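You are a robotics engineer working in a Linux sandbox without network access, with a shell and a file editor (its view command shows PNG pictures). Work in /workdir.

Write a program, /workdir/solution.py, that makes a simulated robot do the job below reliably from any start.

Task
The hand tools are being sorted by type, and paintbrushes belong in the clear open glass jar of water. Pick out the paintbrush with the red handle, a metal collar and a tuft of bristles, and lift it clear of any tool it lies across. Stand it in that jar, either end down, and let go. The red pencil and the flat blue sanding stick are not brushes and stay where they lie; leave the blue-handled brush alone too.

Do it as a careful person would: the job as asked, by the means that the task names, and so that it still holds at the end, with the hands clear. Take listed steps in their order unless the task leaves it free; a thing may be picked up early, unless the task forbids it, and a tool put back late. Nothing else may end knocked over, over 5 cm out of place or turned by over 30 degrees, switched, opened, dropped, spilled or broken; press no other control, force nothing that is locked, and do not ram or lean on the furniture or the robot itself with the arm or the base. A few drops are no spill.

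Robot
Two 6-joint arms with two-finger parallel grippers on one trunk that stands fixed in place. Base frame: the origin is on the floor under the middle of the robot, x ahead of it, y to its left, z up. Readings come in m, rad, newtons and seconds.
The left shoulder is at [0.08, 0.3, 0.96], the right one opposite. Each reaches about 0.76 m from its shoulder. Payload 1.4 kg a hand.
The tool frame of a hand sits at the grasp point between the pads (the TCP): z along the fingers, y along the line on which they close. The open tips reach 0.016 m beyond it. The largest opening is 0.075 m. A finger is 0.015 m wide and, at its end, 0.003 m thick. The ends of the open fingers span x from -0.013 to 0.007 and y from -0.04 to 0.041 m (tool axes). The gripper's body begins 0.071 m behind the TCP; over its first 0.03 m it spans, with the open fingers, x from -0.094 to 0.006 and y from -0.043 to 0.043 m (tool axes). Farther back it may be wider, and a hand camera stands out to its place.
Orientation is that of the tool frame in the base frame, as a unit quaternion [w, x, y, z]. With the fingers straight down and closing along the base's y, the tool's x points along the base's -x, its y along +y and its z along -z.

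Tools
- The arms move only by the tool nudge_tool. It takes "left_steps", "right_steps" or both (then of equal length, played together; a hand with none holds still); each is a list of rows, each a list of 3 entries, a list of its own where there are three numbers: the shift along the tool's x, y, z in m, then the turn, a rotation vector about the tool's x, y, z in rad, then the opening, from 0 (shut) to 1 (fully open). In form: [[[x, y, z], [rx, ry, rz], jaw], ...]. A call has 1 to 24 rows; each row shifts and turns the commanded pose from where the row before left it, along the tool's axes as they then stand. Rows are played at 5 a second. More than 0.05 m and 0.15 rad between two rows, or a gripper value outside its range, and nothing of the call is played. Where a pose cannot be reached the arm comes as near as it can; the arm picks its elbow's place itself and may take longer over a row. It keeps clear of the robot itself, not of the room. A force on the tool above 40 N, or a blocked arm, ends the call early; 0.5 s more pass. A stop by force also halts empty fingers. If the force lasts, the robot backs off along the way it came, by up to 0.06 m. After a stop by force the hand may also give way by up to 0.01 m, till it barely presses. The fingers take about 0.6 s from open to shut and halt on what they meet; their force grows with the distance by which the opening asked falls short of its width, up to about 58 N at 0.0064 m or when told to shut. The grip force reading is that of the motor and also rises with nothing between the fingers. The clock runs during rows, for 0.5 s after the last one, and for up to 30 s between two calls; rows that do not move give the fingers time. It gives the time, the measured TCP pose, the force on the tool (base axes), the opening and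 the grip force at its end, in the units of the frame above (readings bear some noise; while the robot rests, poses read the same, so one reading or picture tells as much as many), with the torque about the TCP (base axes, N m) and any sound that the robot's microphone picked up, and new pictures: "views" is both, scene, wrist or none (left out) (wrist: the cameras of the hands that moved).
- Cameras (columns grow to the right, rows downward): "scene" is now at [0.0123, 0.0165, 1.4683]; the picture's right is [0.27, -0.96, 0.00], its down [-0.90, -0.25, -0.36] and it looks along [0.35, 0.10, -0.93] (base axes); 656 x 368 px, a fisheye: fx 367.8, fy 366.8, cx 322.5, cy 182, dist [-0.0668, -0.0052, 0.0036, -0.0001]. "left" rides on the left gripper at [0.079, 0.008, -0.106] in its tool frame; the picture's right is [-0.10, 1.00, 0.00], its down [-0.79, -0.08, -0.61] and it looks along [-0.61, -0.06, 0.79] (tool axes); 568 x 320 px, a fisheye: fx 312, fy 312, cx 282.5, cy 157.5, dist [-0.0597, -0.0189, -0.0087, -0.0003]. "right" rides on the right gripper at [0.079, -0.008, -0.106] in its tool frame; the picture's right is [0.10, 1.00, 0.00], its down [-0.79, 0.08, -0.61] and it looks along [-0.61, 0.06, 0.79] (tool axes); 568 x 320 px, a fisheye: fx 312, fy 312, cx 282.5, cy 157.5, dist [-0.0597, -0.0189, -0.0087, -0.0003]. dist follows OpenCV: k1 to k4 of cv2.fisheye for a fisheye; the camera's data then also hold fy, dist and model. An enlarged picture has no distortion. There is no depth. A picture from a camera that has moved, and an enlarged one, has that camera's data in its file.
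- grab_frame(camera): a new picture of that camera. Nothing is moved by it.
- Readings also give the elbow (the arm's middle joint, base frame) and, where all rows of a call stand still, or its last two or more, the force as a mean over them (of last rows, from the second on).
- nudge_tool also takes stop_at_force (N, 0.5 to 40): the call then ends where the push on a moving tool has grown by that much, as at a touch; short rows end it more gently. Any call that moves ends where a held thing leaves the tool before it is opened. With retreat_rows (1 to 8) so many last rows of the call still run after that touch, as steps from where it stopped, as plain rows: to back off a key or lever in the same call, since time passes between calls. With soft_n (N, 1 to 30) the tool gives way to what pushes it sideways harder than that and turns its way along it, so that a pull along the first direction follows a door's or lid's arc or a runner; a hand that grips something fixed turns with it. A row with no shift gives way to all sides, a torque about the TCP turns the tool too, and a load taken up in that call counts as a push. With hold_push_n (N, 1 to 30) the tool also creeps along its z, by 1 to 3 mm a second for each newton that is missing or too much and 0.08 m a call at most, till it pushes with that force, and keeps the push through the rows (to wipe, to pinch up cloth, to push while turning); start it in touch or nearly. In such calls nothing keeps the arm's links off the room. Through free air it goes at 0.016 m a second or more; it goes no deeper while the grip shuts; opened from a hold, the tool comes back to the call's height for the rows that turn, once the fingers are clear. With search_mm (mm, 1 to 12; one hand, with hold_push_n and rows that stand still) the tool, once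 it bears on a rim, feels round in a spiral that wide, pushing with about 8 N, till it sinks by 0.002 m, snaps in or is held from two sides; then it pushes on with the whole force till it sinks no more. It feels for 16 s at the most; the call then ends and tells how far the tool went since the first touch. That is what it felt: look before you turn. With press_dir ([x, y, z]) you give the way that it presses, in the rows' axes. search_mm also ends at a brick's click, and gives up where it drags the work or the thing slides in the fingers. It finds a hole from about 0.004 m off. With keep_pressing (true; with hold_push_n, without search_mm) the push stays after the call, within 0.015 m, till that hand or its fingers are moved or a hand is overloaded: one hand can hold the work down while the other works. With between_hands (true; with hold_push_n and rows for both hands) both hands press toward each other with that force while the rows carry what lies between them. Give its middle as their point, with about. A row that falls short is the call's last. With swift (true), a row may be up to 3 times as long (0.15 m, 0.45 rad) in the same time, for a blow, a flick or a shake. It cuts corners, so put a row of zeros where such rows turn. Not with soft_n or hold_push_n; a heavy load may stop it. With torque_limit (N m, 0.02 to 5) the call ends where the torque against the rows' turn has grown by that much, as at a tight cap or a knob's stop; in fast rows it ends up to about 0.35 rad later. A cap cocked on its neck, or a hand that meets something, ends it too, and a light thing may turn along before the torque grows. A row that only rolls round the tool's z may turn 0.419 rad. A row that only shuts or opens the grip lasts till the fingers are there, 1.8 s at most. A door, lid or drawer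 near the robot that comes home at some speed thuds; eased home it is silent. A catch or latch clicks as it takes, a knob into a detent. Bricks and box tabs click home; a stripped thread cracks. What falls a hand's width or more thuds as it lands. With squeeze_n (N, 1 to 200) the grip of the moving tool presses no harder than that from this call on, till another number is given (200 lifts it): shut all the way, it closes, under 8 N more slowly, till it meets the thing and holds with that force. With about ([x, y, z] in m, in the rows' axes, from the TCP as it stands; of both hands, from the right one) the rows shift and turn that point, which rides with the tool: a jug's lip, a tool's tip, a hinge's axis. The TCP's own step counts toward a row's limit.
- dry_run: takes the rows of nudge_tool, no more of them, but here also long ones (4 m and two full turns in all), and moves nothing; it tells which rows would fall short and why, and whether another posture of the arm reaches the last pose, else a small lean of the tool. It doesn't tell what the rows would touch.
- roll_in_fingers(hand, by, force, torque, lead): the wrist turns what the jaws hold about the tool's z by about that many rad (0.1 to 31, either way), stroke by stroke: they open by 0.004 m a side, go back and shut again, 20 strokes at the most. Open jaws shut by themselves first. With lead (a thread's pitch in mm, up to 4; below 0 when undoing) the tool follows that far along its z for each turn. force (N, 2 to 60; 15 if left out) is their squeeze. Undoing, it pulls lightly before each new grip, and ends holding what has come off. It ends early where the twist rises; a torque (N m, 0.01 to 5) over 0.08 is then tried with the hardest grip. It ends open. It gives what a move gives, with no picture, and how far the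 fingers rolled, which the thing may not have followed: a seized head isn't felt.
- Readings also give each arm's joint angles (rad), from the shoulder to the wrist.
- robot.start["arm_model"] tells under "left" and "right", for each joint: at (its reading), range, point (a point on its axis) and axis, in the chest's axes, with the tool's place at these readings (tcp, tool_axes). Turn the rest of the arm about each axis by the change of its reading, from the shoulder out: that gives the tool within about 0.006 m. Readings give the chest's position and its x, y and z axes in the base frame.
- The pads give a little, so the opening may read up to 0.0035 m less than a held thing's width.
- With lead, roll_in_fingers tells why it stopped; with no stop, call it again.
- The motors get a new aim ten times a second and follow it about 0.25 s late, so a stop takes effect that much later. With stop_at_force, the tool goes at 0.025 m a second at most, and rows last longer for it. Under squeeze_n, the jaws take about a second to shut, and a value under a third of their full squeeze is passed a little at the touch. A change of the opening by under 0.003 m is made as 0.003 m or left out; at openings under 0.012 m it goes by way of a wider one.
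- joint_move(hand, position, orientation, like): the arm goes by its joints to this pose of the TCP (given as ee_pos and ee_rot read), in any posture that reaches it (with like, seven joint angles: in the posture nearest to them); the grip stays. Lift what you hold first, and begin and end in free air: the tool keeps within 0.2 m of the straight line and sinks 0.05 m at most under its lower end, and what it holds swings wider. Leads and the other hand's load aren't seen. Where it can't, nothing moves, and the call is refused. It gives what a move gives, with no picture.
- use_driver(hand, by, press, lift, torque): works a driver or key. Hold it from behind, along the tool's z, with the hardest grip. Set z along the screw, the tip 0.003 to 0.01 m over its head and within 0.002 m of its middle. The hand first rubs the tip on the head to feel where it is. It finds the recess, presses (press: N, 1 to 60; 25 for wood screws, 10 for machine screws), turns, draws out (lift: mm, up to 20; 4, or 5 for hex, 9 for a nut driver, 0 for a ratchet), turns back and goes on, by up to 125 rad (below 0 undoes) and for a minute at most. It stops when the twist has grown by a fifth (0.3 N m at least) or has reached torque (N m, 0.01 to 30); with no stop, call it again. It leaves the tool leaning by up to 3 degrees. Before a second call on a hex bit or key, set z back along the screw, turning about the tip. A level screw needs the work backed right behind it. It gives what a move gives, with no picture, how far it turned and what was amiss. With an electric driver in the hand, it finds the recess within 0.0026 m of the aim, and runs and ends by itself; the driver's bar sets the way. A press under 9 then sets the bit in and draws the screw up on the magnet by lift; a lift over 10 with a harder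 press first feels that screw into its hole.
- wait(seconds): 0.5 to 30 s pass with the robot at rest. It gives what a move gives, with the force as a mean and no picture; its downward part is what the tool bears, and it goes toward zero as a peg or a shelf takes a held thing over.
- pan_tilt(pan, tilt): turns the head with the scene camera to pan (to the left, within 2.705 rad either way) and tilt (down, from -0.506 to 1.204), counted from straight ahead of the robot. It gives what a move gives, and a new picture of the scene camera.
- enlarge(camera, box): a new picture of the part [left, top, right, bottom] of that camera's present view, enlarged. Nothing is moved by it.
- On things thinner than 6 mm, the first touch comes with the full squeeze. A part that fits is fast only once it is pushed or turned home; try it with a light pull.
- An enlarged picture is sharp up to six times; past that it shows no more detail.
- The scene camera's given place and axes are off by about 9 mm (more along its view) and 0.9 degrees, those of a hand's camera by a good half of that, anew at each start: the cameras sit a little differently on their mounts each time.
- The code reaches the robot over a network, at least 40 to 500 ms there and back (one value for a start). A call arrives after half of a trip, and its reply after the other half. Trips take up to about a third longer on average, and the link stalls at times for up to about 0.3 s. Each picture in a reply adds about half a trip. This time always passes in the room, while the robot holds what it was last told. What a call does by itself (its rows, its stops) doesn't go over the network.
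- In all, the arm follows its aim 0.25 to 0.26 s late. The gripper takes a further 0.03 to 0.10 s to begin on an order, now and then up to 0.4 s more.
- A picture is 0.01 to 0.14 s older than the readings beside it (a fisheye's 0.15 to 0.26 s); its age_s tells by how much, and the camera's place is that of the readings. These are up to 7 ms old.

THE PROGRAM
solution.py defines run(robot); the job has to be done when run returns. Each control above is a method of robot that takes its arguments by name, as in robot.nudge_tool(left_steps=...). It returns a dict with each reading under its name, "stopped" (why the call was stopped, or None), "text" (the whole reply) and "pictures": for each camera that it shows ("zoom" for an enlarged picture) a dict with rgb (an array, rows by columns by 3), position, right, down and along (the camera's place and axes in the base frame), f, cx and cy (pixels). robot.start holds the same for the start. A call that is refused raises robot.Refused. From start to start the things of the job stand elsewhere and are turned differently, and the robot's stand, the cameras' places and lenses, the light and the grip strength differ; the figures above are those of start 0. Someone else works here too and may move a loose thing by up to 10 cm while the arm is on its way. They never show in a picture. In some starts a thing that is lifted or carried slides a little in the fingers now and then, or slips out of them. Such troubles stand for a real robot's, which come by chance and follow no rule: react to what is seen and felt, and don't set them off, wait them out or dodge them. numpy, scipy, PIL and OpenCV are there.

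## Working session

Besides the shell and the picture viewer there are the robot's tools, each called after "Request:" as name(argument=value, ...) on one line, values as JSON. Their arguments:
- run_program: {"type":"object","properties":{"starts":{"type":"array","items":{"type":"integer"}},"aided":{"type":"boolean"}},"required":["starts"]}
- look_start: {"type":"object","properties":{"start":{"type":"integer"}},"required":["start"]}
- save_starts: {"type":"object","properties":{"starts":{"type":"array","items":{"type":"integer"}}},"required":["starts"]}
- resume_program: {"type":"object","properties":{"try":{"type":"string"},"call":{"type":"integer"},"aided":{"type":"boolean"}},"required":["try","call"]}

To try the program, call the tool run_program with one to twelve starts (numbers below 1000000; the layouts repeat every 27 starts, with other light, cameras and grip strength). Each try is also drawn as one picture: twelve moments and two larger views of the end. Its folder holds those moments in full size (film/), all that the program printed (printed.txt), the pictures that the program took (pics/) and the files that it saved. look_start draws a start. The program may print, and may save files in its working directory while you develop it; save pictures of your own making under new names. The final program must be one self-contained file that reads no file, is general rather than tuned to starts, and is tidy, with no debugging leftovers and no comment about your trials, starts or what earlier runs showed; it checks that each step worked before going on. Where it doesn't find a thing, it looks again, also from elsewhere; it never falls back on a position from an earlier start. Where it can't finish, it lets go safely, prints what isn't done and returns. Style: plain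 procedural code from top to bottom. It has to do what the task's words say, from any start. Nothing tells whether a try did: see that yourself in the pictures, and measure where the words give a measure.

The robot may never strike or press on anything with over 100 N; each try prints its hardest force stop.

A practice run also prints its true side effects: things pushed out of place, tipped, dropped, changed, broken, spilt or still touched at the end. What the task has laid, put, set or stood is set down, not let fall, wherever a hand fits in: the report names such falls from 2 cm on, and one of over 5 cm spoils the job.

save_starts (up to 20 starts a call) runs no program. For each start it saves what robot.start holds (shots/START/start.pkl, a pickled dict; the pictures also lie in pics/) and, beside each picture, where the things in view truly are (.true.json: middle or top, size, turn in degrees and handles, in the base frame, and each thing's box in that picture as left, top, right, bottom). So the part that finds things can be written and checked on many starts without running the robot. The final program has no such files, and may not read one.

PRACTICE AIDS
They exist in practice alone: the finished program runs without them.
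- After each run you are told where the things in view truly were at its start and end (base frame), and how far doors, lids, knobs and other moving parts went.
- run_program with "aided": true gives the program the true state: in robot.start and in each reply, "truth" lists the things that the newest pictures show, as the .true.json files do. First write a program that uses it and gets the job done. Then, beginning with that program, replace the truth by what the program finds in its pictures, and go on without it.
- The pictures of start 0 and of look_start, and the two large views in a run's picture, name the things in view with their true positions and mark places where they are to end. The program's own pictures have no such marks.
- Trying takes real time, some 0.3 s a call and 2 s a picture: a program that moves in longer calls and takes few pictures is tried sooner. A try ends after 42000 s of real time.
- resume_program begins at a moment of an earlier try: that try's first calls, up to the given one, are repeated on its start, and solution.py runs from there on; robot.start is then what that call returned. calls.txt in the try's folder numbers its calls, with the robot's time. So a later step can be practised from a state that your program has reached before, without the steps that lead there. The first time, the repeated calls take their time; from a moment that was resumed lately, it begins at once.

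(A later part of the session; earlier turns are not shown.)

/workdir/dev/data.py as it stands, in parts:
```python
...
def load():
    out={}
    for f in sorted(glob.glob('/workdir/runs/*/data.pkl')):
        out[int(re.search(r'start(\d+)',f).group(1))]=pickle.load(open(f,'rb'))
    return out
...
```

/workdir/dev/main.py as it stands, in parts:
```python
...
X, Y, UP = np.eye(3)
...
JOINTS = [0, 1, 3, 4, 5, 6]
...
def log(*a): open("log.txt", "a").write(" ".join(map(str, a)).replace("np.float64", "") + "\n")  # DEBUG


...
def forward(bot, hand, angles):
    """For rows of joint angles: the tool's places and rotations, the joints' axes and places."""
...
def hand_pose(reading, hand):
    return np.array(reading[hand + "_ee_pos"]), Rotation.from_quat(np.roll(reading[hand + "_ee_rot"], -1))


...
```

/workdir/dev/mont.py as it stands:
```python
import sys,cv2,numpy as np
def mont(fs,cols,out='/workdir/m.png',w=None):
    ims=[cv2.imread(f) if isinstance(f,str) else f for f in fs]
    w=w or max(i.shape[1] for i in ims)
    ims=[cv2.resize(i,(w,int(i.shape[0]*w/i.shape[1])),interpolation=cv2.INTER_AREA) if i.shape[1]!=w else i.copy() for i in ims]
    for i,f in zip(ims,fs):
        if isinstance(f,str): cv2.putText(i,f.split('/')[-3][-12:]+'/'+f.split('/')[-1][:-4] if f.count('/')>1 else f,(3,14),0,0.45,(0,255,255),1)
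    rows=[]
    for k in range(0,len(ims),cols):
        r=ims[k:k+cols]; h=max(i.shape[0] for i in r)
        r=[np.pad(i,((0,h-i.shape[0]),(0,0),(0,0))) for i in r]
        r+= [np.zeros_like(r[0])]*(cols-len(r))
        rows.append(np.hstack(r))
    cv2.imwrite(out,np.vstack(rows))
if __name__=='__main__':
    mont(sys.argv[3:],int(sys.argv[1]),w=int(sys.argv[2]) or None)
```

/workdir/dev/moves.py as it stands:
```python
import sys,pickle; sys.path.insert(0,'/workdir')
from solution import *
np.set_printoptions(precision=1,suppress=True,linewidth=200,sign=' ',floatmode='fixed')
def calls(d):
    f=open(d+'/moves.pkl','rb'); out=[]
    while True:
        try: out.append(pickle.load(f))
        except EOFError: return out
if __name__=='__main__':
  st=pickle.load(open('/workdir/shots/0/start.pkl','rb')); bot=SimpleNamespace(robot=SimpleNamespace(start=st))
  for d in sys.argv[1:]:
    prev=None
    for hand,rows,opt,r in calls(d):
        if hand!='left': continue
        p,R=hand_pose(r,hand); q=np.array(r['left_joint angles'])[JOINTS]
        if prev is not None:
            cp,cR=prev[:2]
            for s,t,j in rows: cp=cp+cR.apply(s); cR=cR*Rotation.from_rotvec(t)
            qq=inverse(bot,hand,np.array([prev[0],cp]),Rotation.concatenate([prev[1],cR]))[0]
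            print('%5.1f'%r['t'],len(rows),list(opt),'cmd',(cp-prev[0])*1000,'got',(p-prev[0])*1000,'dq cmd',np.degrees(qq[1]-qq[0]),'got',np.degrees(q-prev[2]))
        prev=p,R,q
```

```bash
cd /workdir; for n in 64 67; do echo == $n; grep -v -E "  bar|  stand |  rim|align|watch|held_in" runs/011_start$n/log.txt | cut -c1-170 | sed -n '/shut/,$p' | head -42; done
```

```text
== 64
  shut 0.0043 [0.6294 0.1441 0.8262] [0.0053 0.     0.008 ]
FAKE drop 0.0
grip {'hand': 'left', 'tuft_down': False, 'flip': 1, 'pitch': (0.08726646259971647), 'length': 0.12, 'cost': (0.5537856055185257)} 0.4886921905584123
  move left 72.2 [ 5.554e-01 -2.000e-04  8.912e-01] [ 0.0018 -0.0067  0.0068] 0.0108
  track [[0.6377, 0.02, 0.807], [0.567, -0.0341, 0.807]] (False, True) ((12.0), (15.0), 0.24) [-0.0084 -0.0056  0.    ]
  move left 73.3 [ 0.5558 -0.0056  0.8558] [ 0.0006  0.0034 -0.0022] 0.0052
  track [[0.6328, 0.017, 0.807], [0.5637, -0.0356, 0.807]] (False, True) ((13.0), (15.0), 0.23) [-0.0033 -0.0015  0.    ]
  move left 74.3 [ 0.5554 -0.015   0.8408] [-0.0019  0.0003 -0.004 ] 0.0055
  track [[0.6278, 0.0133, 0.807], [0.5642, -0.0354, 0.807]] (False, True) ((13.0), (15.0), 0.26) [0.0005 0.0003 0.    ]
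  move left 75.8 [ 0.5628 -0.0205  0.8411] [ 0.0026 -0.0033  0.0024] 0.0066
  move left 76.6 [ 0.5608 -0.0176  0.8382] [ 0.0006 -0.0004 -0.0005] 0.0014
  touch [ 0.5644 -0.0204  0.8293] [ 0.0036 -0.0028 -0.0089] [-7.0, 5.4, 3.9]
  touch [ 0.5649 -0.0212  0.829 ] [ 0.0005 -0.0008 -0.0003] [-8.1, 5.7, 4.5]
  track [[0.6273, 0.0223, 0.818], [0.5672, -0.0235, 0.818]] (False, True) ((11.0), (13.0), 0.19) [0.0029 0.0119 0.    ]
  between [ 0.0104 -0.0022  0.0122]
  shut 0.0 [ 0.5766 -0.0285  0.8291] [0.006 0.    0.008]
grip {'hand': 'right', 'tuft_down': False, 'flip': -1, 'pitch': (-0.4363323129985824), 'length': 0.12, 'cost': (0.1650934149601134)} 0.13962634015954636
  move right 105.3 [ 0.5447 -0.0349  0.9491] [-0.0022 -0.0029 -0.0009] 0.0049
  move right 106.7 [ 0.5482 -0.0261  0.8775] [-0.     -0.0029 -0.0085] 0.0111
  tips [[-0.0046, -0.0245], [-0.0047, 0.0258]] 0.045
  track [[0.6853, 0.0012, 0.807], [0.5641, 0.0002, 0.807]] (True, True) ((5.0), (11.0), 0.22) [-0.0101  0.012   0.    ]
  move right 108.0 [ 0.5506 -0.0157  0.8542] [-0.0002  0.0022 -0.0022] 0.0048
  track [[0.6891, -0.0008, 0.807], [0.568, -0.0016, 0.807]] (True, True) ((4.0), (9.0), 0.16) [ 0.0039 -0.0019  0.    ]
  move right 109.0 [ 0.5613 -0.0156  0.8575] [ 0.0003 -0.0006  0.0139] 0.0163
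  move right 109.8 [ 0.5628 -0.0149  0.8404] [ 0.0018  0.0001 -0.0032] 0.0044
  track [[0.6804, -0.0022, 0.807], [0.5649, -0.0026, 0.807]] (True, True) ((4.0), (9.0), 0.19) [-0.0031 -0.0009  0.    ]
  move right 110.8 [ 0.5616 -0.0138  0.8355] [ 0.0008  0.     -0.0022] 0.0028
  touch [ 0.5706 -0.0082  0.8232] [ 0.009   0.0056 -0.0123] [-8.8, -5.0, 2.7]
  touch [ 0.5716 -0.0071  0.8228] [ 0.001   0.0011 -0.0004] [-9.2, -4.3, 4.0]
  track [[0.6619, -0.0018, 0.8118], [0.5562, -0.0028, 0.8118]] (True, True) ((3.0), (7.0), 0.19) [-0.0087 -0.0003  0.    ]
  between [0.0089 0.0004 0.0089]
  shut 0.0049 [ 0.5776 -0.0043  0.8203] [0.0131 0.     0.008 ]
  measured: end moved [ 0.0085 -0.0067 -0.0055] turned 1.2 error [ 0.0047 -0.0068  0.    ] middle-rim [-0.0265  0.0168  0.1371] [ 0.367 -0.278 -0.888] [array([-0.024,  0.
  move right 133.0 [ 0.5166 -0.0974  1.0006] [ 0.0019 -0.0024  0.0013] 0.0051
  move right 133.8 [ 0.5135 -0.0946  1.0023] [-0.0012  0.0004  0.003 ] 0.0036
  measured: end moved [ 0.0014 -0.0009 -0.0007] turned 0.6 error [ 0.0025 -0.0004  0.    ] middle-rim [-0.0293  0.0251  0.1   ] [ 0.335 -0.294 -0.895] [array([-0.028,  0.
  move right 136.2 [ 0.5201 -0.0956  0.9705] [0.0004 0.0037 0.0104] 0.0128
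  move right 137.2 [ 0.5177 -0.1019  0.9551] [-0.002  -0.0026 -0.005 ] 0.0073
  move right 137.9 [ 0.5206 -0.0995  0.9566] [ 0.0009 -0.0002 -0.0035] 0.0041
  move right 139.7 [ 0.5294 -0.1037  0.9306] [0.0028 0.0014 0.0065] 0.0084
  move right 140.5 [ 0.5267 -0.1052  0.9226] [ 0.0001 -0.0001 -0.0015] 0.002
  move right 141.4 [ 0.5258 -0.105   0.9172] [-0.0008  0.0001  0.0011] 0.0018
== 67
  shut 0.0046 [0.6275 0.1381 0.8174] [-0.0014  0.      0.008 ]
FAKE drop 0.0
  move left 45.6 [0.6975 0.0451 1.0531] [ 0.0006 -0.001   0.0075] 0.01
grip {'hand': 'left', 'tuft_down': False, 'flip': 1, 'pitch': (0.3490658503988659), 'length': 0.112, 'cost': (0.5388790204786391)} 0.5585053606381855
  move left 67.3 [0.6621 0.1023 0.8836] [0.0029 0.001  0.0065] 0.0088
  track [[0.7581, 0.1424, 0.807], [0.6954, 0.0783, 0.807]] (False, True) ((12.0), (13.0), 0.24) [-0.0032 -0.0008  0.    ]
  move left 68.6 [0.6691 0.0992 0.8441] [-0.0051  0.0013 -0.0091] 0.0122
  track [[0.7511, 0.1349, 0.807], [0.6966, 0.0794, 0.807]] (False, True) ((13.0), (13.0), 0.23) [0.0012 0.0011 0.    ]
  move left 69.6 [0.6845 0.0937 0.8447] [ 0.0001 -0.0037  0.0034] 0.0061
  move left 70.4 [0.6862 0.0964 0.8421] [ 0.0018 -0.001   0.0008] 0.0029
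  track [[0.7566, 0.1421, 0.807], [0.6984, 0.082, 0.807]] (False, True) ((12.0), (12.0), 0.19) [0.0018 0.0026 0.    ]
  move left 71.5 [0.6888 0.1004 0.8347] [-0.0014  0.001  -0.001 ] 0.0027
  touch [0.7088 0.0952 0.8189] [ 0.02   -0.0052 -0.0158] [-14.9, 5.4, 2.3]
  touch [0.7128 0.0938 0.8189] [ 0.004  -0.0014  0.    ] [-14.8, 5.7, 3.2]
  track [[0.7626, 0.1476, 0.8079], [0.7008, 0.0833, 0.8079]] (False, False) ((11.25), (12.0), 0.14) [0.0024 0.0013 0.    ]
  between [-0.0025 -0.0071  0.0081]
  shut 0.0 [0.721  0.0921 0.8097] [-0.0027  0.      0.008 ]
  move left 89.0 [0.3391 0.4194 0.9717] [-0.0009 -0.0006  0.0017] 0.0032
grip None None
grip None None
grip None None
```

```bash
cd /workdir; ls runs/011_start64/film; for n in 60 62 63; do echo == $n; grep -E "^grip|between|shut|FAKE|touch|no bar|measured" runs/011_start$n/log.txt | cut -c1-150; done
```

```text
00_0s.png
01_10s.png
02_22s.png
03_34s.png
04_46s.png
05_68s.png
06_86s.png
07_104s.png
08_117s.png
09_131s.png
10_151s.png
11_162s.png
== 60
grip {'hand': 'left', 'tuft_down': True, 'flip': 1, 'pitch': (0.3490658503988659), 'length': 0.13, 'cost': (0.0)} 0.13962634015954636
  touch [0.5634 0.1378 0.8183] [ 0.0031 -0.007  -0.0236] [-7.5, 2.4, 3.0]
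  touch [0.5635 0.1376 0.8182] [ 0.0001 -0.0002 -0.0001] [-8.5, 3.0, 5.6]
  between [-0.0018 -0.001   0.0115]
  shut 0.0044 [0.5724 0.132  0.8154] [-0.0047  0.      0.008 ]
FAKE drop 0.0
grip {'hand': 'left', 'tuft_down': False, 'flip': 1, 'pitch': (0.3490658503988659), 'length': 0.12, 'cost': (0.37925268031909276)} 0.4188790204786391
  touch [ 0.5426 -0.0322  0.8246] [ 0.0102 -0.001  -0.0135] [-7.6, 5.8, 3.6]
  touch [ 0.546  -0.0332  0.8245] [ 0.0034 -0.001  -0.0001] [-5.0, 3.2, 6.4]
  between [ 0.0048 -0.008   0.0107]
  shut 0.0 [ 0.5555 -0.0361  0.8228] [0.0032 0.     0.008 ]
grip {'hand': 'left', 'tuft_down': False, 'flip': 1, 'pitch': (0.08726646259971647), 'length': 0.12, 'cost': (0.4141592653589793)} 0.3490658503988659
  touch [ 0.5392 -0.0243  0.8222] [ 0.006  -0.004  -0.0199] [-7.8, 6.9, 4.7]
  touch [ 0.5396 -0.024   0.8217] [ 0.0004  0.0003 -0.0005] [-7.0, 4.1, 7.2]
  between [ 0.0024 -0.0016  0.0114]
  shut 0.0 [ 0.5479 -0.0312  0.818 ] [0.0029 0.     0.008 ]
grip {'hand': 'right', 'tuft_down': False, 'flip': -1, 'pitch': (-0.4363323129985824), 'length': 0.12, 'cost': (0.025467074800567036)} 0.0
  touch [ 0.5286 -0.0225  0.816 ] [ 0.0106  0.0098 -0.0258] [-6.6, -4.1, 1.6]
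  touch [ 0.5298 -0.0216  0.8153] [ 0.0012  0.0009 -0.0007] [-7.6, -5.7, 3.4]
  between [0.0036 0.0017 0.0105]
  shut 0.0053 [ 0.5353 -0.0152  0.8142] [0.0108 0.     0.008 ]
  measured: end moved [ 0.0103  0.0107 -0.0087] turned 5.5 error [0.0046 0.0287 0.    ] middle-rim [-0.0097  0.0445  0.1134] [ 0.212 -0.486 -0.848] [a
  measured: end moved [-0.0023  0.0026 -0.0001] turned 1.6 error [-0.0058  0.0008  0.    ] middle-rim [-0.0275  0.0375  0.0953] [ 0.246 -0.379 -0.892]
== 62
grip {'hand': 'left', 'tuft_down': True, 'flip': 1, 'pitch': (0.3490658503988659), 'length': 0.13, 'cost': (0.0698131700797732)} 0.20943951023931956
  touch [0.5645 0.191  0.8187] [ 0.004  -0.0083 -0.0208] [-6.9, 2.2, 4.7]
  touch [0.5646 0.191  0.8186] [ 0.0001  0.     -0.0001] [-8.4, 2.0, 5.1]
  between [ 0.0017 -0.0007  0.0128]
  shut 0.0045 [0.5702 0.1854 0.8161] [-0.0021  0.      0.008 ]
  measured: end moved [0.0341 0.0119 0.0028] turned 8.3 error [0.0465 0.0146 0.    ] middle-rim [0.0591 0.0542 0.1446] [-0.356 -0.405 -0.842] [array([
FAKE drop 0.0
grip {'hand': 'right', 'tuft_down': True, 'flip': 1, 'pitch': (-0.17453292519943295), 'length': 0.13, 'cost': (0.5585053606381855)} 0.4886921905584123
  touch [0.5558 0.0498 0.8186] [ 0.0149  0.0076 -0.017 ] [-5.8, -3.8, 2.2]
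  touch [0.5592 0.0519 0.8182] [ 0.0034  0.0021 -0.0004] [-8.9, -5.7, 3.8]
  between [0.0107 0.0018 0.0102]
  shut 0.0 [0.5657 0.0538 0.8127] [0.011 0.    0.008]
grip {'hand': 'right', 'tuft_down': True, 'flip': 1, 'pitch': (0.08726646259971647), 'length': 0.13, 'cost': (0.6632251157578452)} 0.6981317007977318
  touch [0.5675 0.0501 0.8189] [ 0.0185  0.003  -0.0141] [-7.8, -4.4, 2.3]
  touch [0.5742 0.0492 0.8187] [ 0.0067 -0.0009 -0.0002] [-6.8, -5.4, 2.8]
  between [0.0002 0.0088 0.007 ]
  shut 0.0 [0.5835 0.0511 0.8099] [0.0022 0.     0.008 ]
grip {'hand': 'right', 'tuft_down': True, 'flip': 1, 'pitch': (-0.17453292519943295), 'length': 0.13, 'cost': (0.7085053606381855)} 0.4886921905584123
  touch [0.5687 0.0399 0.8186] [ 0.0173  0.0074 -0.0181] [-5.6, -4.6, 2.2]
  touch [0.5711 0.0413 0.8177] [ 0.0024  0.0014 -0.0009] [-14.4, -9.7, 4.8]
  between [-0.0003  0.0067  0.009 ]
  shut 0.0 [0.5785 0.0443 0.8129] [0.0013 0.     0.008 ]
grip {'hand': 'left', 'tuft_down': True, 'flip': 1, 'pitch': (0.3490658503988659), 'length': 0.13, 'cost': (0.0)} 0.13962634015954636
  touch [0.5856 0.0519 0.8217] [ 0.0051 -0.0088 -0.0166] [-3.4, 3.2, 2.7]
  touch [0.587  0.051  0.8212] [ 0.0014 -0.0009 -0.0005] [-8.2, 4.3, 3.7]
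  between [0.0022 0.0034 0.012 ]
  shut 0.0041 [0.5914 0.0446 0.8193] [-0.0017  0.      0.008 ]
  measured: end moved [-0.0181 -0.0118  0.0011] turned 7.1 error [-0.0064 -0.0105  0.    ] middle-rim [0.0161 0.0172 0.1465] [-0.456 -0.294 -0.84 ] [a
  measured: end moved [-0.003  -0.003  -0.0033] turned 1.5 error [-0.0042 -0.0032  0.    ] middle-rim [0.0253 0.0202 0.0925] [-0.324 -0.281 -0.904] [a
== 63
grip {'hand': 'left', 'tuft_down': True, 'flip': 1, 'pitch': (0.3490658503988659), 'length': 0.13, 'cost': (0.0)} 0.13962634015954636
  touch [0.569  0.1473 0.8222] [ 0.0021 -0.007  -0.0205] [-4.1, 2.1, 3.7]
  touch [0.5691 0.1472 0.8221] [ 0.0001 -0.0001 -0.0001] [-4.5, 2.6, 4.5]
  between [0.002  0.001  0.0124]
  shut 0.0045 [0.5722 0.1452 0.8207] [0.0007 0.     0.008 ]
FAKE drop 0.0
grip {'hand': 'left', 'tuft_down': False, 'flip': 1, 'pitch': (0.3490658503988659), 'length': 0.12, 'cost': (0.30943951023931954)} 0.3490658503988659
  touch [0.492  0.0165 0.8187] [ 0.0072  0.0031 -0.0198] [-6.4, 4.1, 3.9]
  touch [0.4921 0.0166 0.8185] [ 0.0001  0.0001 -0.0002] [-8.3, 4.2, 4.9]
  between [0.0006 0.0047 0.0143]
  shut 0.0 [0.5049 0.0143 0.8173] [-0.0027  0.      0.008 ]
grip {'hand': 'left', 'tuft_down': False, 'flip': 1, 'pitch': (0.08726646259971647), 'length': 0.12, 'cost': (0.1349065850398866)} 0.06981317007977318
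  touch [0.4992 0.0429 0.8167] [ 0.0034 -0.0014 -0.0249] [-1.2, 0.1, 4.6]
  touch [0.4992 0.043  0.8164] [ 0.      0.0001 -0.0003] [-3.4, 1.4, 5.6]
  between [0.0011 0.0004 0.0113]
  shut 0.0057 [0.5011 0.0424 0.8152] [0.0002 0.     0.008 ]
  measured: end moved [0.0072 0.0247 0.017 ] turned 1.3 error [0.0003 0.0229 0.    ] middle-rim [0.0483 0.0226 0.1561] [-0.463  0.011 -0.886] [array([
  measured: end moved [ 0.0032  0.0038 -0.0037] turned 0.1 error [0.005 0.004 0.   ] middle-rim [0.0442 0.0072 0.0949] [-0.455 -0.002 -0.891] [array([
  measured: end moved [-0.0003  0.0002  0.0007] turned 0.1 error [-0.0004  0.0003  0.    ] middle-rim [ 0.0391 -0.0001  0.0952] [-0.459  0.001 -0.888]
```

```bash
cd /workdir; for n in 64 67; do echo == $n; grep -E "rim \[ 0|  rim|FAKE|shut" runs/011_start$n/log.txt | cut -c1-60 | grep -v measured; done; P=runs/011_start64/film; Q=runs/011_start67/film; ls $Q | xargs; python3 dev/mont.py 3 540 $P/03* $P/04* $P/05* $P/06* $P/07* $P/08* $Q/04* $Q/05* $Q/06* 
```

```text
== 64
  rim [ 0.546 -0.106  0.87 ] 0.71
  shut 0.0043 [0.6294 0.1441 0.8262] [0.0053 0.     0.008 ]
  rim [ 0.546 -0.106  0.87 ] 0.69
FAKE drop 0.0
  rim [ 0.546 -0.106  0.87 ] 0.68
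  shut 0.0 [ 0.5766 -0.0285  0.8291] [0.006 0.    0.008]
  rim [ 0.56  -0.124  0.87 ] 0.7
  shut 0.0049 [ 0.5776 -0.0043  0.8203] [0.0131 0.     0.008
  rim [ 0.559 -0.125  0.87 ] 0.68
  rim [ 0.56  -0.124  0.87 ] 0.72
  rim [ 0.5553 -0.1172  0.87  ] 0.66
  rim [ 0.553 -0.117  0.87 ] 0.65
== 67
  rim [ 0.693 -0.017  0.87 ] 0.97
  shut 0.0046 [0.6275 0.1381 0.8174] [-0.0014  0.      0.008
  rim [ 0.693 -0.017  0.87 ] 0.96
FAKE drop 0.0
  rim [ 0.693 -0.017  0.87 ] 0.96
  shut 0.0 [0.721  0.0921 0.8097] [-0.0027  0.      0.008 ]
  rim [ 0.705 -0.027  0.87 ] 0.97
  rim [ 0.705 -0.027  0.87 ] 0.96
  rim [ 0.705 -0.027  0.87 ] 0.96
00_0s.png 01_10s.png 02_16s.png 03_28s.png 04_35s.png 05_46s.png 06_51s.png 07_66s.png 08_71s.png 09_83s.png 10_89s.png 11_95s.png
```

View /workdir/m.png

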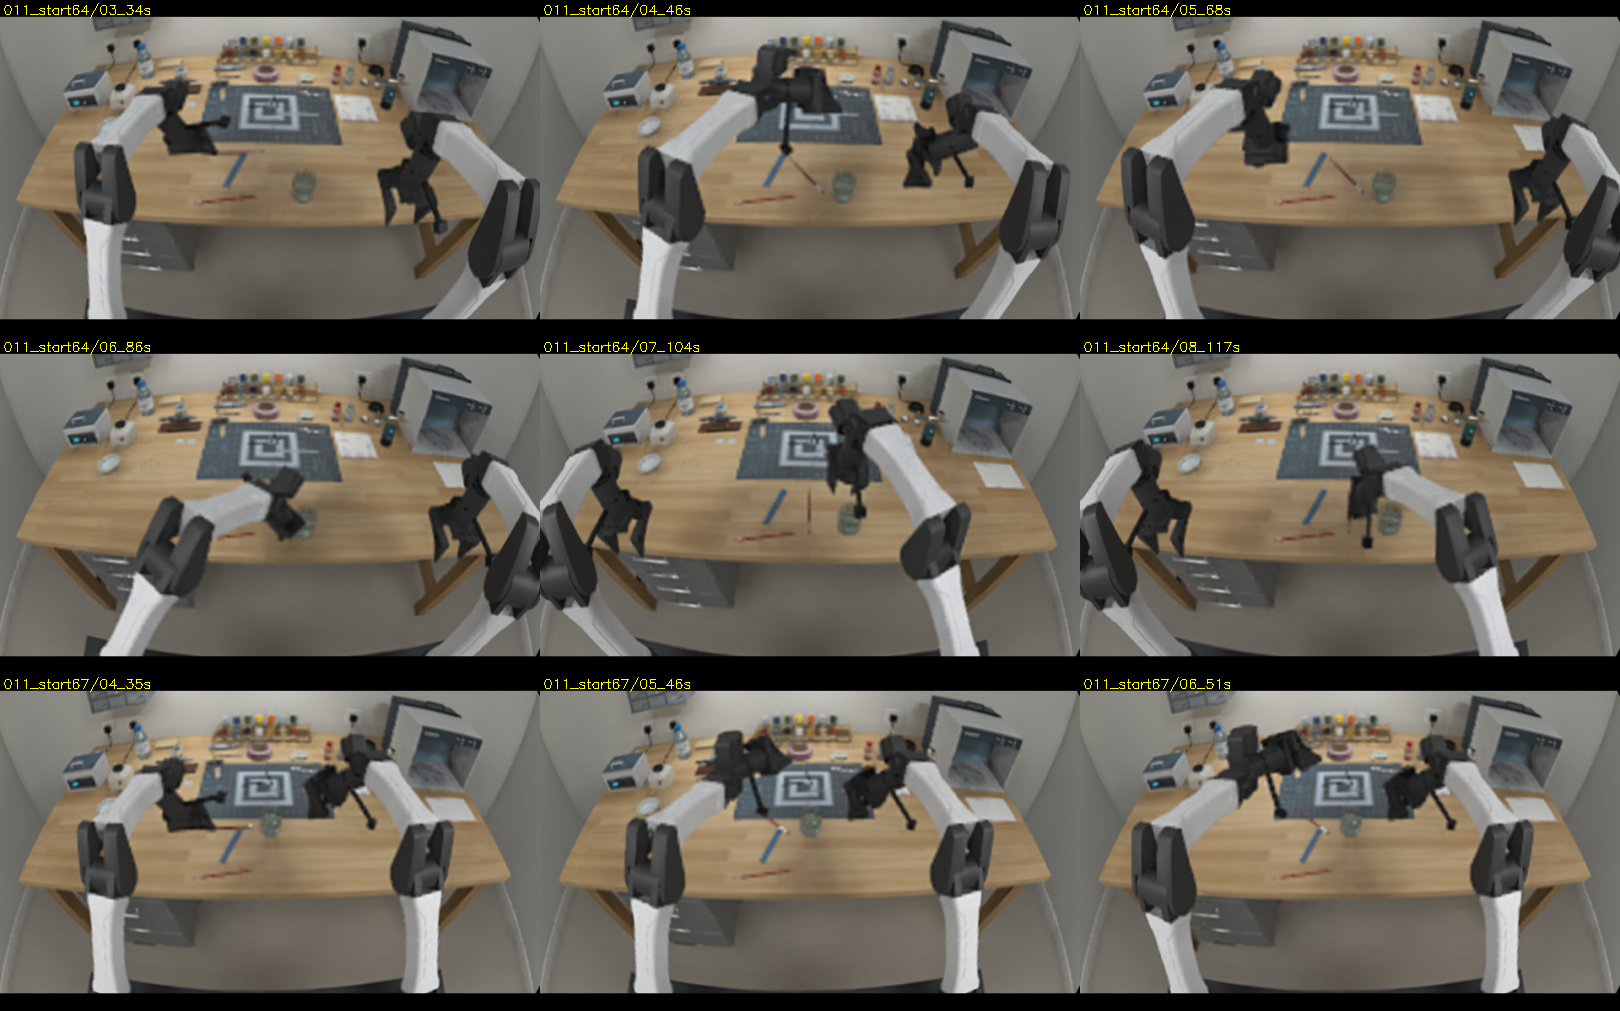

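```bash
cd /workdir; sed -n '/FAKE/,$p' runs/011_start61/log.txt | cut -c1-150 | head -12; for n in 60 65; do echo == $n; tac runs/011_start$n/log.txt | sed '/shut/q' | tac | grep -v "move" | cut -c1-190 | head -14; done; grep -E "^grip|shut" runs/011_start65/log.txt | cut -c1-150; ls runs/011_start61/pics/*zoom.png | sed -n '12,18p' | xargs
```

```text
FAKE drop 0.0
  move left 45.7 [0.5534 0.0239 1.0262] [ 0.0021 -0.0007  0.0026] 0.0048
  rim [0.488 0.017 0.87 ] 0.85
  bar [[0.499, 0.105, 0.807], [0.481, 0.215, 0.807]] 0.112 False False ((13.0), (13.0), 0.0)
  bar [[0.481, 0.215, 0.807], [0.499, 0.105, 0.807]] 0.112 False False ((13.0), (13.0), -0.22)
  bar [[0.507, 0.053, 0.807], [0.477, 0.094, 0.807]] 0.051 False True ((13.0), (11.25), 0.25)
  bar [[0.477, 0.094, 0.807], [0.507, 0.053, 0.807]] 0.051 False False ((13.0), (7.5), -0.03)
  bar [[0.499, 0.104, 0.807], [0.478, 0.236, 0.807]] 0.134 False False ((13.0), (13.0), -0.01)
  bar [[0.478, 0.236, 0.807], [0.499, 0.104, 0.807]] 0.134 False False ((13.0), (13.0), -0.2)
  bar [[0.507, 0.053, 0.807], [0.477, 0.094, 0.807]] 0.05 False True ((13.0), (11.25), 0.25)
  bar [[0.477, 0.094, 0.807], [0.507, 0.053, 0.807]] 0.05 False False ((13.0), (8.25), 0.0)
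  bar [[0.499, 0.105, 0.807], [0.481, 0.213, 0.807]] 0.11 False False ((13.0), (13.0), 0.0)
== 60
  shut 0.0053 [ 0.5353 -0.0152  0.8142] [0.0108 0.     0.008 ]
  rim [ 0.559 -0.201  0.87 ] 0.36
  rim [ 1.021 -0.258  0.87 ] 0.31
  rim [0.913 0.355 0.87 ] 0.32
  rim [ 0.554 -0.199  0.87 ] 0.46
  stand right [-0.5   0.87  0.  ] [ 0.23  0.65 -0.72] room 0.44 view 0.022 broadside 0.42 gap 0.023
  watch left [280.  20.] room 0.42 view 0.039 crossing 0.92 apart 0.077
  rim [ 0.559 -0.201  0.87 ] 0.85
  stand right [-0.5   0.87  0.  ] [ 0.23  0.65 -0.72] room 0.43 view 0.023 broadside 0.43 gap 0.023
  watch left [290.  20.] room 0.79 view 0.038 crossing 0.90 apart 0.074
  rim [ 0.56  -0.201  0.87 ] 0.84
  align 0.41 [1.5  0.6  1.5  0.19 1.01]
  rim [ 0.5554 -0.2297  0.87  ] 0.81
  align 0.43 [ 0.07 -0.19 -0.04  0.37  0.52]
== 65
  shut 0.0048 [0.5978 0.1418 0.8102] [-0.0053  0.      0.008 ]
  rim [ 0.612 -0.09   0.87 ] 0.59
  stand left [0.5  0.87 0.  ] [ 0.57 -0.81 -0.18] room 0.96 view 0.029 broadside 0.84 gap 0.035
  watch right [70. 20.] room 0.42 view 0.054 crossing 0.77 apart 0.174
  rim [ 0.611 -0.09   0.87 ] 0.6
  align 0.57 [ 0.81  0.12  1.8  -0.15 -1.27]
  rim [ 0.6444 -0.0714  0.87  ] 0.56
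  align 0.59 [-1.61 -0.94 -0.31  0.27 -1.44]
  rim [ 0.6574 -0.0761  0.87  ] 0.55
  align 0.54 [-2.95 -1.06 -0.45  0.49 -1.46]
  rim [ 0.6573 -0.0864  0.87  ] 0.58
  align 0.59 [-3.36 -0.71 -0.17  0.13 -1.37]
  rim [ 0.624  -0.0672  0.87  ] 0.56
  align 0.58 [ 0.38 -0.77 -0.24 -0.1  -1.44]
grip {'hand': 'left', 'tuft_down': True, 'flip': 1, 'pitch': (0.3490658503988659), 'length': 0.13, 'cost': (0.0698131700797732)} 0.20943951023931956
  shut 0.0048 [0.6259 0.1362 0.8095] [-0.0053  0.      0.008 ]
grip {'hand': 'left', 'tuft_down': True, 'flip': 1, 'pitch': (0.3490658503988659), 'length': 0.13, 'cost': (0.13962634015954636)} 0.2792526803190927
  shut 0.0048 [0.5978 0.1418 0.8102] [-0.0053  0.      0.008 ]
runs/011_start61/pics/039_zoom.png runs/011_start61/pics/051_zoom.png runs/011_start61/pics/052_zoom.png runs/011_start61/pics/053_zoom.png runs/011_start61/pics/054_zoom.png runs/011_start61/pics/055_zoom.png runs/011_start61/pics/056_zoom.png
```

```bash
cd /workdir; tac runs/011_start65/log.txt | sed '/shut/q' | tac | grep -E "measured|move" | cut -c1-210 | head -24; ls runs/011_start65/pics/*zoom.png | xargs -n1 basename | xargs | sed 's/_zoom.png//g';  ls runs/011_start60/pics/*zoom.png | xargs -n1 basename | xargs | sed 's/_zoom.png//g'
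```

```text
  measured: end moved [-0.0176 -0.015   0.0218] turned 10.4 error [-0.0334 -0.0196  0.    ] middle-rim [-0.0039  0.026   0.1653] [-0.057 -0.461 -0.886] [array([-0.002,  0.026,  0.164])]
  move left 108.2 [ 0.6588 -0.0273  0.9822] [-0.0029 -0.0051 -0.0007] 0.0073
  move left 109.3 [ 0.6643 -0.0232  1.0039] [ 0.0026 -0.001   0.021 ] 0.027
  move left 110.6 [ 0.6613 -0.0221  0.9754] [-0.0004  0.0001 -0.0075] 0.0092
  move left 111.5 [ 0.6612 -0.0215  0.9695] [-0.0005  0.0007 -0.0134] 0.0155
  move left 112.8 [ 0.6618 -0.0213  0.9816] [ 0.0001  0.0009 -0.0013] 0.002
  measured: end moved [-0.014   0.0041 -0.0051] turned 0.8 error [-0.012   0.0056  0.    ] middle-rim [0.0062 0.0398 0.0912] [-0.239 -0.382 -0.893] [array([0.007, 0.039, 0.089])]
  move left 115.5 [ 0.6652 -0.0231  0.9661] [-0.0098  0.0036 -0.0217] 0.0288
  move left 116.5 [ 0.6679 -0.0243  0.9872] [-0.0071  0.0024 -0.0006] 0.0079
  move left 117.6 [ 0.6679 -0.0244  0.9875] [-0.0071  0.0023 -0.0003] 0.0078
  move left 118.5 [ 0.6675 -0.0243  0.984 ] [-0.0075  0.0024 -0.0038] 0.0094
  move left 119.5 [ 0.6687 -0.0244  1.0044] [-0.0063  0.0023  0.0166] 0.0217
  move left 120.5 [ 0.6684 -0.0243  0.987 ] [-0.0066  0.0024 -0.0008] 0.0076
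  measured: end moved [-0.0069  0.0044 -0.0155] turned 2.2 error [0.0001 0.0103 0.    ] middle-rim [0.0069 0.0395 0.0811] [-0.259 -0.38  -0.888] [array([0.008, 0.039, 0.079])]
  move left 123.0 [ 0.67   -0.0247  1.0119] [-0.0099  0.0044  0.0086] 0.0165
  move left 124.0 [ 0.6673 -0.024   0.9785] [-0.0126  0.0051 -0.0248] 0.034
  move left 124.9 [ 0.671  -0.0253  1.0154] [-0.0089  0.0038  0.0121] 0.0189
  move left 125.9 [ 0.6707 -0.0253  1.008 ] [-0.0092  0.0038  0.0047] 0.0129
  move left 126.9 [ 0.6687 -0.0248  0.9933] [-0.0112  0.0043 -0.01  ] 0.0182
  move left 127.9 [ 0.6687 -0.0251  1.0038] [-0.0112  0.004   0.0005] 0.0126
  measured: end moved [ 0.0425 -0.0091  0.0231] turned 2.9 error [ 0.0333 -0.0192  0.    ] middle-rim [0.0486 0.0293 0.1215] [-0.184 -0.398 -0.899] [array([0.048, 0.025, 0.12 ])]
  move left 130.8 [ 0.6451 -0.0181  0.9751] [ 0.0045  0.0021 -0.0049] 0.0083
  move left 131.8 [ 0.6424 -0.0199  0.9736] [ 0.0018  0.0003 -0.0064] 0.0077
  move left 132.8 [ 0.6387 -0.0193  0.9705] [-0.0019  0.0009 -0.0095] 0.0129
002 003 004 005 011 013 017 022 028 029 045 046 047 048 049 053 055 057 062 069 070 076 077 085 086 096 097 106 107 114 115 124 125 138 139 144 145 149 150 154 156 158 166 167 169 171
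002 003 004 005 010 012 014 020 027 028 044 045 046 047 048 053 055 058 063 073 074 075 076 077 082 084 087 092 102 103 104 105 106 110 112 115 120 126 127 128 130 131 132 133 135 136 137 138 139 153 154 157 158 163 164 168 170 172 181 182 183 185
```

```bash
cd /workdir; cat > dev/t4.py <<'E'
from moves import *
np.set_printoptions(precision=3,suppress=True,linewidth=200,sign=' ',floatmode='fixed')
st=pickle.load(open('/workdir/shots/0/start.pkl','rb')); bot=SimpleNamespace(robot=SimpleNamespace(start=st))
for hand,rows,opt,r in calls('../runs/011_start65'):
    if hand=='left' and 100<r['t']<136:
        q=np.array(r['left_joint angles'])[JOINTS]; p,R=hand_pose(r,hand)
        tcp,tool,axes,points=forward(bot,hand,q[None])
        com=tcp+tool.apply([-0.03,0,-0.12])
        print(r['t'],p,'q',np.degrees(q).round(1),'z',R.apply(UP),'tau',np.array([np.cross(com-points[k],-UP)[0]@axes[k][0] for k in (3,4,5)]))
E
cd dev; python3 t4.py | sed 's/00//g; s/  */ /g'
```

```text
102.8 [ 0.630 0.2 1.016] q [ 18.4 46.3 59.2 8.9 59.8 31.9] z [ 0.588 -0.725 -0.358] tau [ 0.096 0.012 -0.9]
104.8 [ 0.635 -0.030 1.049] q [21.0 46.1 59.7 -3.4 57.3 18.9] z [ 0.574 -0.798 -0.182] tau [ 0.105 0.6 -0.6]
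108.2 [ 0.659 -0.027 0.982] q [ 19.0 67.0 28.1 19.2 50.5 15.6] z [ 0.457 -0.831 -0.318] tau [ 0.092 0.013 -0.7]
109.3 [ 0.664 -0.023 1.4] q [ 18.5 64.8 29.8 16.0 50.5 15.5] z [ 0.485 -0.831 -0.271] tau [ 0.096 0.011 -0.7]
110.6 [ 0.661 -0.022 0.975] q [ 18.5 67.2 28.9 18.7 50.4 15.4] z [ 0.461 -0.826 -0.325] tau [ 0.092 0.014 -0.7]
111.5 [ 0.661 -0.021 0.970] q [ 18.4 67.0 30.4 17.7 50.4 15.4] z [ 0.462 -0.825 -0.327] tau [ 0.091 0.014 -0.7]
112.8 [ 0.662 -0.021 0.982] q [ 18.4 66.7 29.0 18.5 50.6 15.5] z [ 0.468 -0.826 -0.316] tau [ 0.092 0.013 -0.7]
115.5 [ 0.665 -0.023 0.966] q [ 18.5 73.1 18.6 24.2 50.8 15.7] z [ 0.460 -0.821 -0.339] tau [ 0.091 0.014 -0.7]
116.5 [ 0.668 -0.024 0.987] q [ 18.5 72.4 17.0 23.5 50.9 16.0] z [ 0.479 -0.824 -0.302] tau [ 0.094 0.013 -0.7]
117.6 [ 0.668 -0.024 0.988] q [ 18.5 72.4 17.0 23.4 50.8 16.0] z [ 0.478 -0.825 -0.301] tau [ 0.094 0.012 -0.7]
118.5 [ 0.667 -0.024 0.984] q [ 18.5 72.4 17.5 23.4 50.8 16.0] z [ 0.474 -0.825 -0.308] tau [ 0.093 0.013 -0.7]
119.5 [ 0.669 -0.024 1.4] q [ 18.5 70.7 17.9 22.2 50.8 16.0] z [ 0.487 -0.828 -0.276] tau [ 0.096 0.011 -0.7]
120.5 [ 0.668 -0.024 0.987] q [ 18.5 72.5 17.0 23.2 50.8 16.0] z [ 0.477 -0.826 -0.3] tau [ 0.094 0.012 -0.7]
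123.0 [ 0.670 -0.025 1.012] q [ 18.5 70.9 16.5 22.2 50.9 16.1] z [ 0.493 -0.830 -0.260] tau [ 0.097 0.011 -0.6]
124.0 [ 0.667 -0.024 0.979] q [ 18.5 72.7 17.7 23.7 51.0 16.1] z [ 0.473 -0.822 -0.317] tau [ 0.093 0.013 -0.7]
124.9 [ 0.671 -0.025 1.015] q [ 18.5 71.0 16.1 21.8 51.1 16.4] z [ 0.499 -0.830 -0.251] tau [ 0.097 0.010 -0.6]
125.9 [ 0.671 -0.025 1.8] q [ 18.5 71.4 16.4 22.0 51.0 16.4] z [ 0.494 -0.829 -0.264] tau [ 0.097 0.011 -0.7]
126.9 [ 0.669 -0.025 0.993] q [ 18.6 72.3 16.5 23.4 51.1 16.4] z [ 0.483 -0.826 -0.292] tau [ 0.095 0.012 -0.7]
127.9 [ 0.669 -0.025 1.4] q [ 18.6 71.3 16.6 23.0 51.4 16.4] z [ 0.492 -0.824 -0.279] tau [ 0.096 0.011 -0.7]
130.8 [ 0.645 -0.018 0.975] q [ 18.6 56.7 50.7 5.2 50.9 16.7] z [ 0.476 -0.827 -0.299] tau [ 0.094 0.012 -0.7]
131.8 [ 0.642 -0.020 0.974] q [ 18.8 56.6 51.1 5.4 50.6 17.2] z [ 0.469 -0.830 -0.303] tau [ 0.093 0.013 -0.7]
132.8 [ 0.639 -0.019 0.971] q [ 18.8 56.7 50.7 7.3 50.2 17.0] z [ 0.455 -0.830 -0.322] tau [ 0.092 0.014 -0.7]
133.8 [ 0.640 -0.020 0.983] q [ 18.8 55.6 51.1 5.9 50.2 17.0] z [ 0.467 -0.834 -0.295] tau [ 0.094 0.013 -0.7]
```

```bash
cd /workdir; P=runs/011_start65/pics; python3 dev/mont.py 4 400 $P/085_zoom.png $P/096_zoom.png $P/106_zoom.png $P/114_zoom.png $P/086_zoom.png $P/097_zoom.png $P/107_zoom.png $P/115_zoom.png; tac runs/011_start65/log.txt | sed '/shut/q' | tac | grep -E "measured|move" | cut -c1-210 | sed -n '24,40p'; sed -n '78,112p' runs/011_start65/calls.txt | xargs
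```

```text
  move left 132.8 [ 0.6387 -0.0193  0.9705] [-0.0019  0.0009 -0.0095] 0.0129
  move left 133.8 [ 0.6401 -0.0201  0.9832] [-0.0005  0.0001  0.0032] 0.0038
  measured: end moved [-0.0231  0.0038 -0.0066] turned 0.8 error [-0.0205  0.0072  0.    ] middle-rim [-0.0033  0.0383  0.094 ] [-0.236 -0.401 -0.885] [array([-0.002,  0.038,  0.092])]
  move left 136.7 [ 0.661  -0.0264  0.9996] [-0.0019 -0.0021  0.0127] 0.0146
  move left 137.7 [ 0.6634 -0.0259  0.9607] [ 0.0005 -0.0016 -0.0262] 0.0304
  move left 138.8 [ 0.6615 -0.0239  1.0091] [-0.0014  0.0004  0.0222] 0.0269
  move left 140.1 [ 0.6637 -0.025   1.001 ] [ 0.0008 -0.0007  0.0141] 0.0174
  move left 141.0 [ 0.6624 -0.0247  0.9818] [-0.0005 -0.0004 -0.0051] 0.0063
  move left 142.1 [ 0.6624 -0.0236  0.9855] [-0.0005  0.0007 -0.0014] 0.0021
  measured: end moved [-0.0169  0.0065 -0.008 ] turned 1.0 error [-0.0137  0.0095  0.    ] middle-rim [0.004  0.0412 0.0881] [-0.244 -0.383 -0.891] [array([0.004, 0.038, 0.087])]
  move left 144.8 [ 0.6668 -0.0263  0.9626] [-0.0108  0.0041 -0.0322] 0.0402
  move left 145.8 [ 0.6712 -0.0276  1.0083] [-0.0064  0.0028  0.0135] 0.0199
  move left 146.8 [ 0.6698 -0.0274  1.0055] [-0.0078  0.003   0.0107] 0.017
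  move left 147.8 [ 0.6663 -0.0267  0.9605] [-0.0113  0.0037 -0.0343] 0.043
  move left 149.0 [ 0.67   -0.0271  1.0077] [-0.0076  0.0033  0.0129] 0.0189
  move left 150.0 [ 0.6708 -0.0276  1.0099] [-0.0068  0.0028  0.0151] 0.0212
  measured: end moved [ 0.0154 -0.0074  0.0117] turned 2.0 error [ 0.0127 -0.0118  0.    ] middle-rim [0.021  0.0381 0.1537] [-0.044 -0.454 -0.89 ] [array([0.023, 0.038, 0.152])]
78 121.2 s enlarge 79 121.9 s grab_frame 80 123.0 s nudge_tool 81 124.0 s nudge_tool 82 124.9 s nudge_tool 83 125.9 s nudge_tool 84 126.9 s nudge_tool 85 127.9 s nudge_tool 86 128.2 s enlarge 87 128.6 s enlarge 88 129.3 s grab_frame 89 130.8 s nudge_tool 90 131.8 s nudge_tool 91 132.8 s nudge_tool 92 133.8 s nudge_tool 93 134.1 s enlarge 94 134.5 s enlarge 95 135.3 s grab_frame 96 136.7 s nudge_tool 97 137.7 s nudge_tool 98 138.8 s nudge_tool 99 140.1 s nudge_tool 100 141.0 s nudge_tool 101 142.1 s nudge_tool 102 142.3 s enlarge 103 142.8 s enlarge 104 143.5 s grab_frame 105 144.8 s nudge_tool 106 145.8 s nudge_tool 107 146.8 s nudge_tool 108 147.8 s nudge_tool 109 149.0 s nudge_tool 110 150.0 s nudge_tool 111 154.2 s nudge_tool 112 159.8 s nudge_tool
```

View /workdir/m.png

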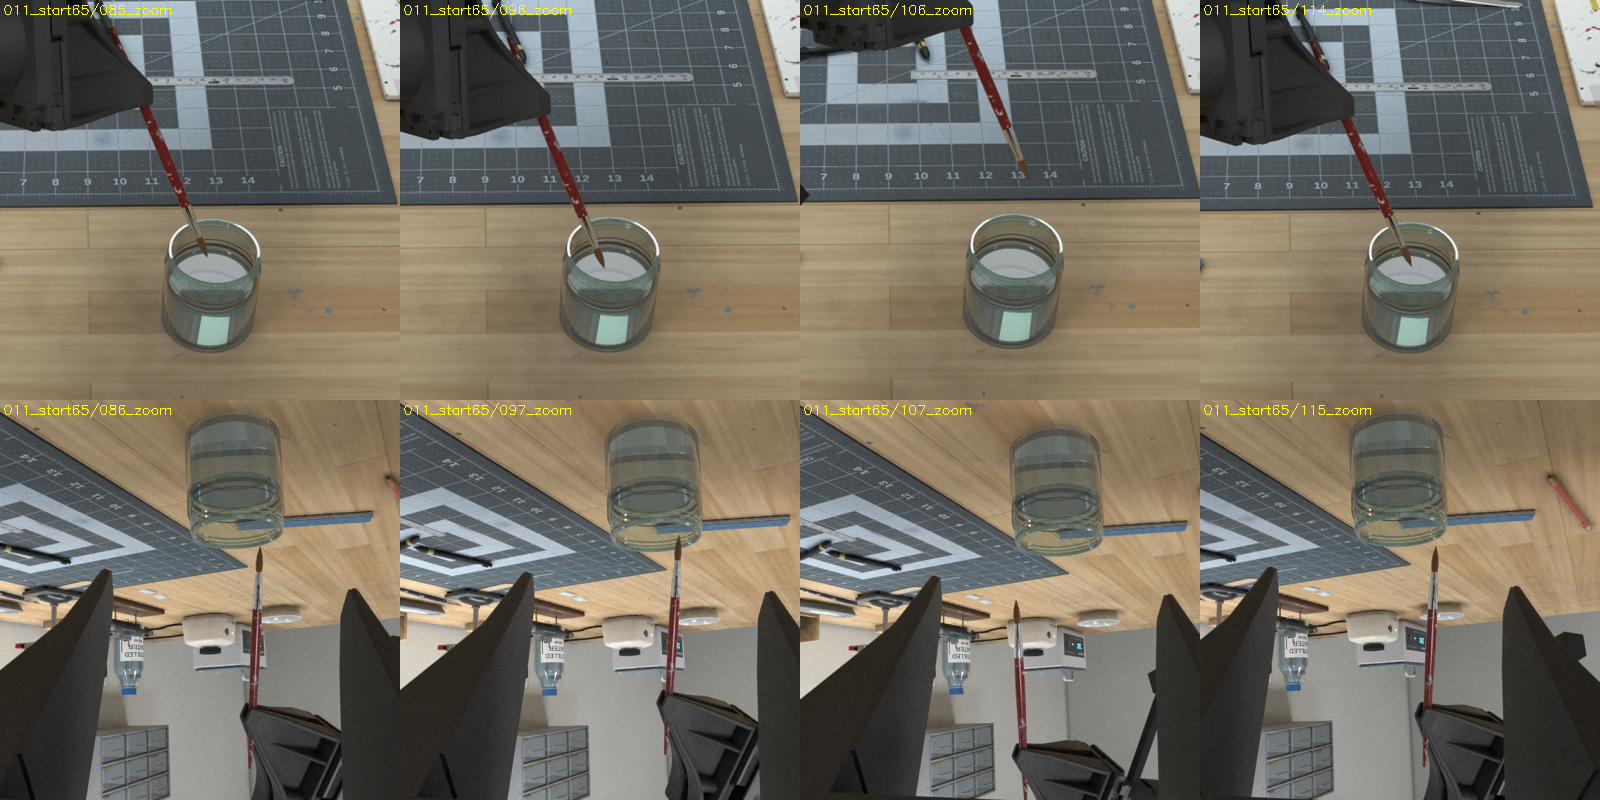

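```bash
cd /workdir; python3 - <<'E'
import glob,re,numpy as np
for f in sorted(glob.glob('runs/0[01][0-9]_*/log.txt')):
    z=None; errs=[]
    for l in open(f):
        if l.startswith('  stand '): z=re.findall(r'\[([^\]]*)\]',l)[1]; room=l.split('room')[1][:5]
        if 'measured' in l:
            e=np.array(re.search(r'error \[([^\]]*)\]',l).group(1).split(),float); m=np.array(re.search(r'moved \[([^\]]*)\]',l).group(1).split(),float)
            errs.append('%d/%d'%(np.linalg.norm(e)*1000,np.linalg.norm(m)*1000)); zz=z,room
    if errs: print(f[5:16],zz,errs)
E
```

```text
008_start42 (' 0.57 -0.8  -0.17', ' 0.72') ['33/22', '1/2']
008_start43 (' 0.19 -0.97 -0.16', ' 0.63') ['6/7', '0/0']
008_start44 (' 0.19 -0.97 -0.16', ' 0.65') ['31/31', '2/3']
008_start45 (' 0.56 -0.81 -0.19', ' 0.92') ['23/20', '1/0']
008_start46 (' 0.36 -0.9  -0.23', ' 0.61') ['12/11', '3/3']
008_start47 (' 0.36 -0.9  -0.24', ' 0.69') ['28/18', '3/5']
008_start48 (' 0.36 -0.9  -0.25', ' 0.87') ['26/26', '2/1']
008_start50 (' 0.3  -0.87 -0.39', ' 0.75') ['28/25', '1/0']
008_start51 (' 0.57 -0.81 -0.18', ' 0.86') ['8/12', '0/1']
008_start52 (' 0.19 -0.97 -0.16', ' 0.68') ['16/24', '0/1']
008_start53 (' 0.2  -0.97 -0.15', ' 0.70') ['21/17', '9/8', '2/2']
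009_start48 (' 0.2  -0.97 -0.15', ' 0.66') ['39/33', '0/2']
009_start49 (' 0.74 -0.66 -0.13', ' 0.89') ['8/17', '1/4']
009_start54 (' 0.44 -0.76 -0.47', ' 0.61') ['10/12', '2/1']
009_start55 (' 0.25 -0.81 -0.53', ' 0.77') ['15/15', '5/3']
009_start56 (' 0.74 -0.66 -0.12', ' 0.80') ['25/16', '6/6', '1/1']
009_start57 ('-0.04 -0.77 -0.63', ' 0.27') ['12/14', '0/2']
009_start58 (' 0.29 -0.87 -0.4 ', ' 0.76') ['15/28', '3/4']
009_start59 (' 0.57 -0.81 -0.17', ' 0.73') ['9/11', '3/2']
010_start41 (' 0.56 -0.81 -0.18', ' 0.86') ['27/28', '3/3']
010_start57 (' 0.3  -0.87 -0.39', ' 0.82') ['9/14', '2/2']
011_start60 (' 0.23  0.65 -0.72', ' 0.43') ['29/17', '5/3']
011_start61 (' 0.26 -0.81 -0.52', ' 0.69') ['3/26']
011_start62 (' 0.19 -0.97 -0.16', ' 0.63') ['48/36', '12/21', '5/5']
011_start63 (' 0.23 -0.95 -0.22', ' 0.75') ['22/30', '6/6', '0/0']
011_start64 (' 0.11  0.73 -0.68', ' 0.36') ['8/12', '2/1']
011_start65 (' 0.61 -0.77 -0.2 ', ' 0.85') ['38/31', '13/15', '10/17', '38/49', '21/24', '16/19', '17/20', '1/1']
011_start66 (' 0.14 -0.94 -0.3 ', ' 0.70') ['9/19']
```

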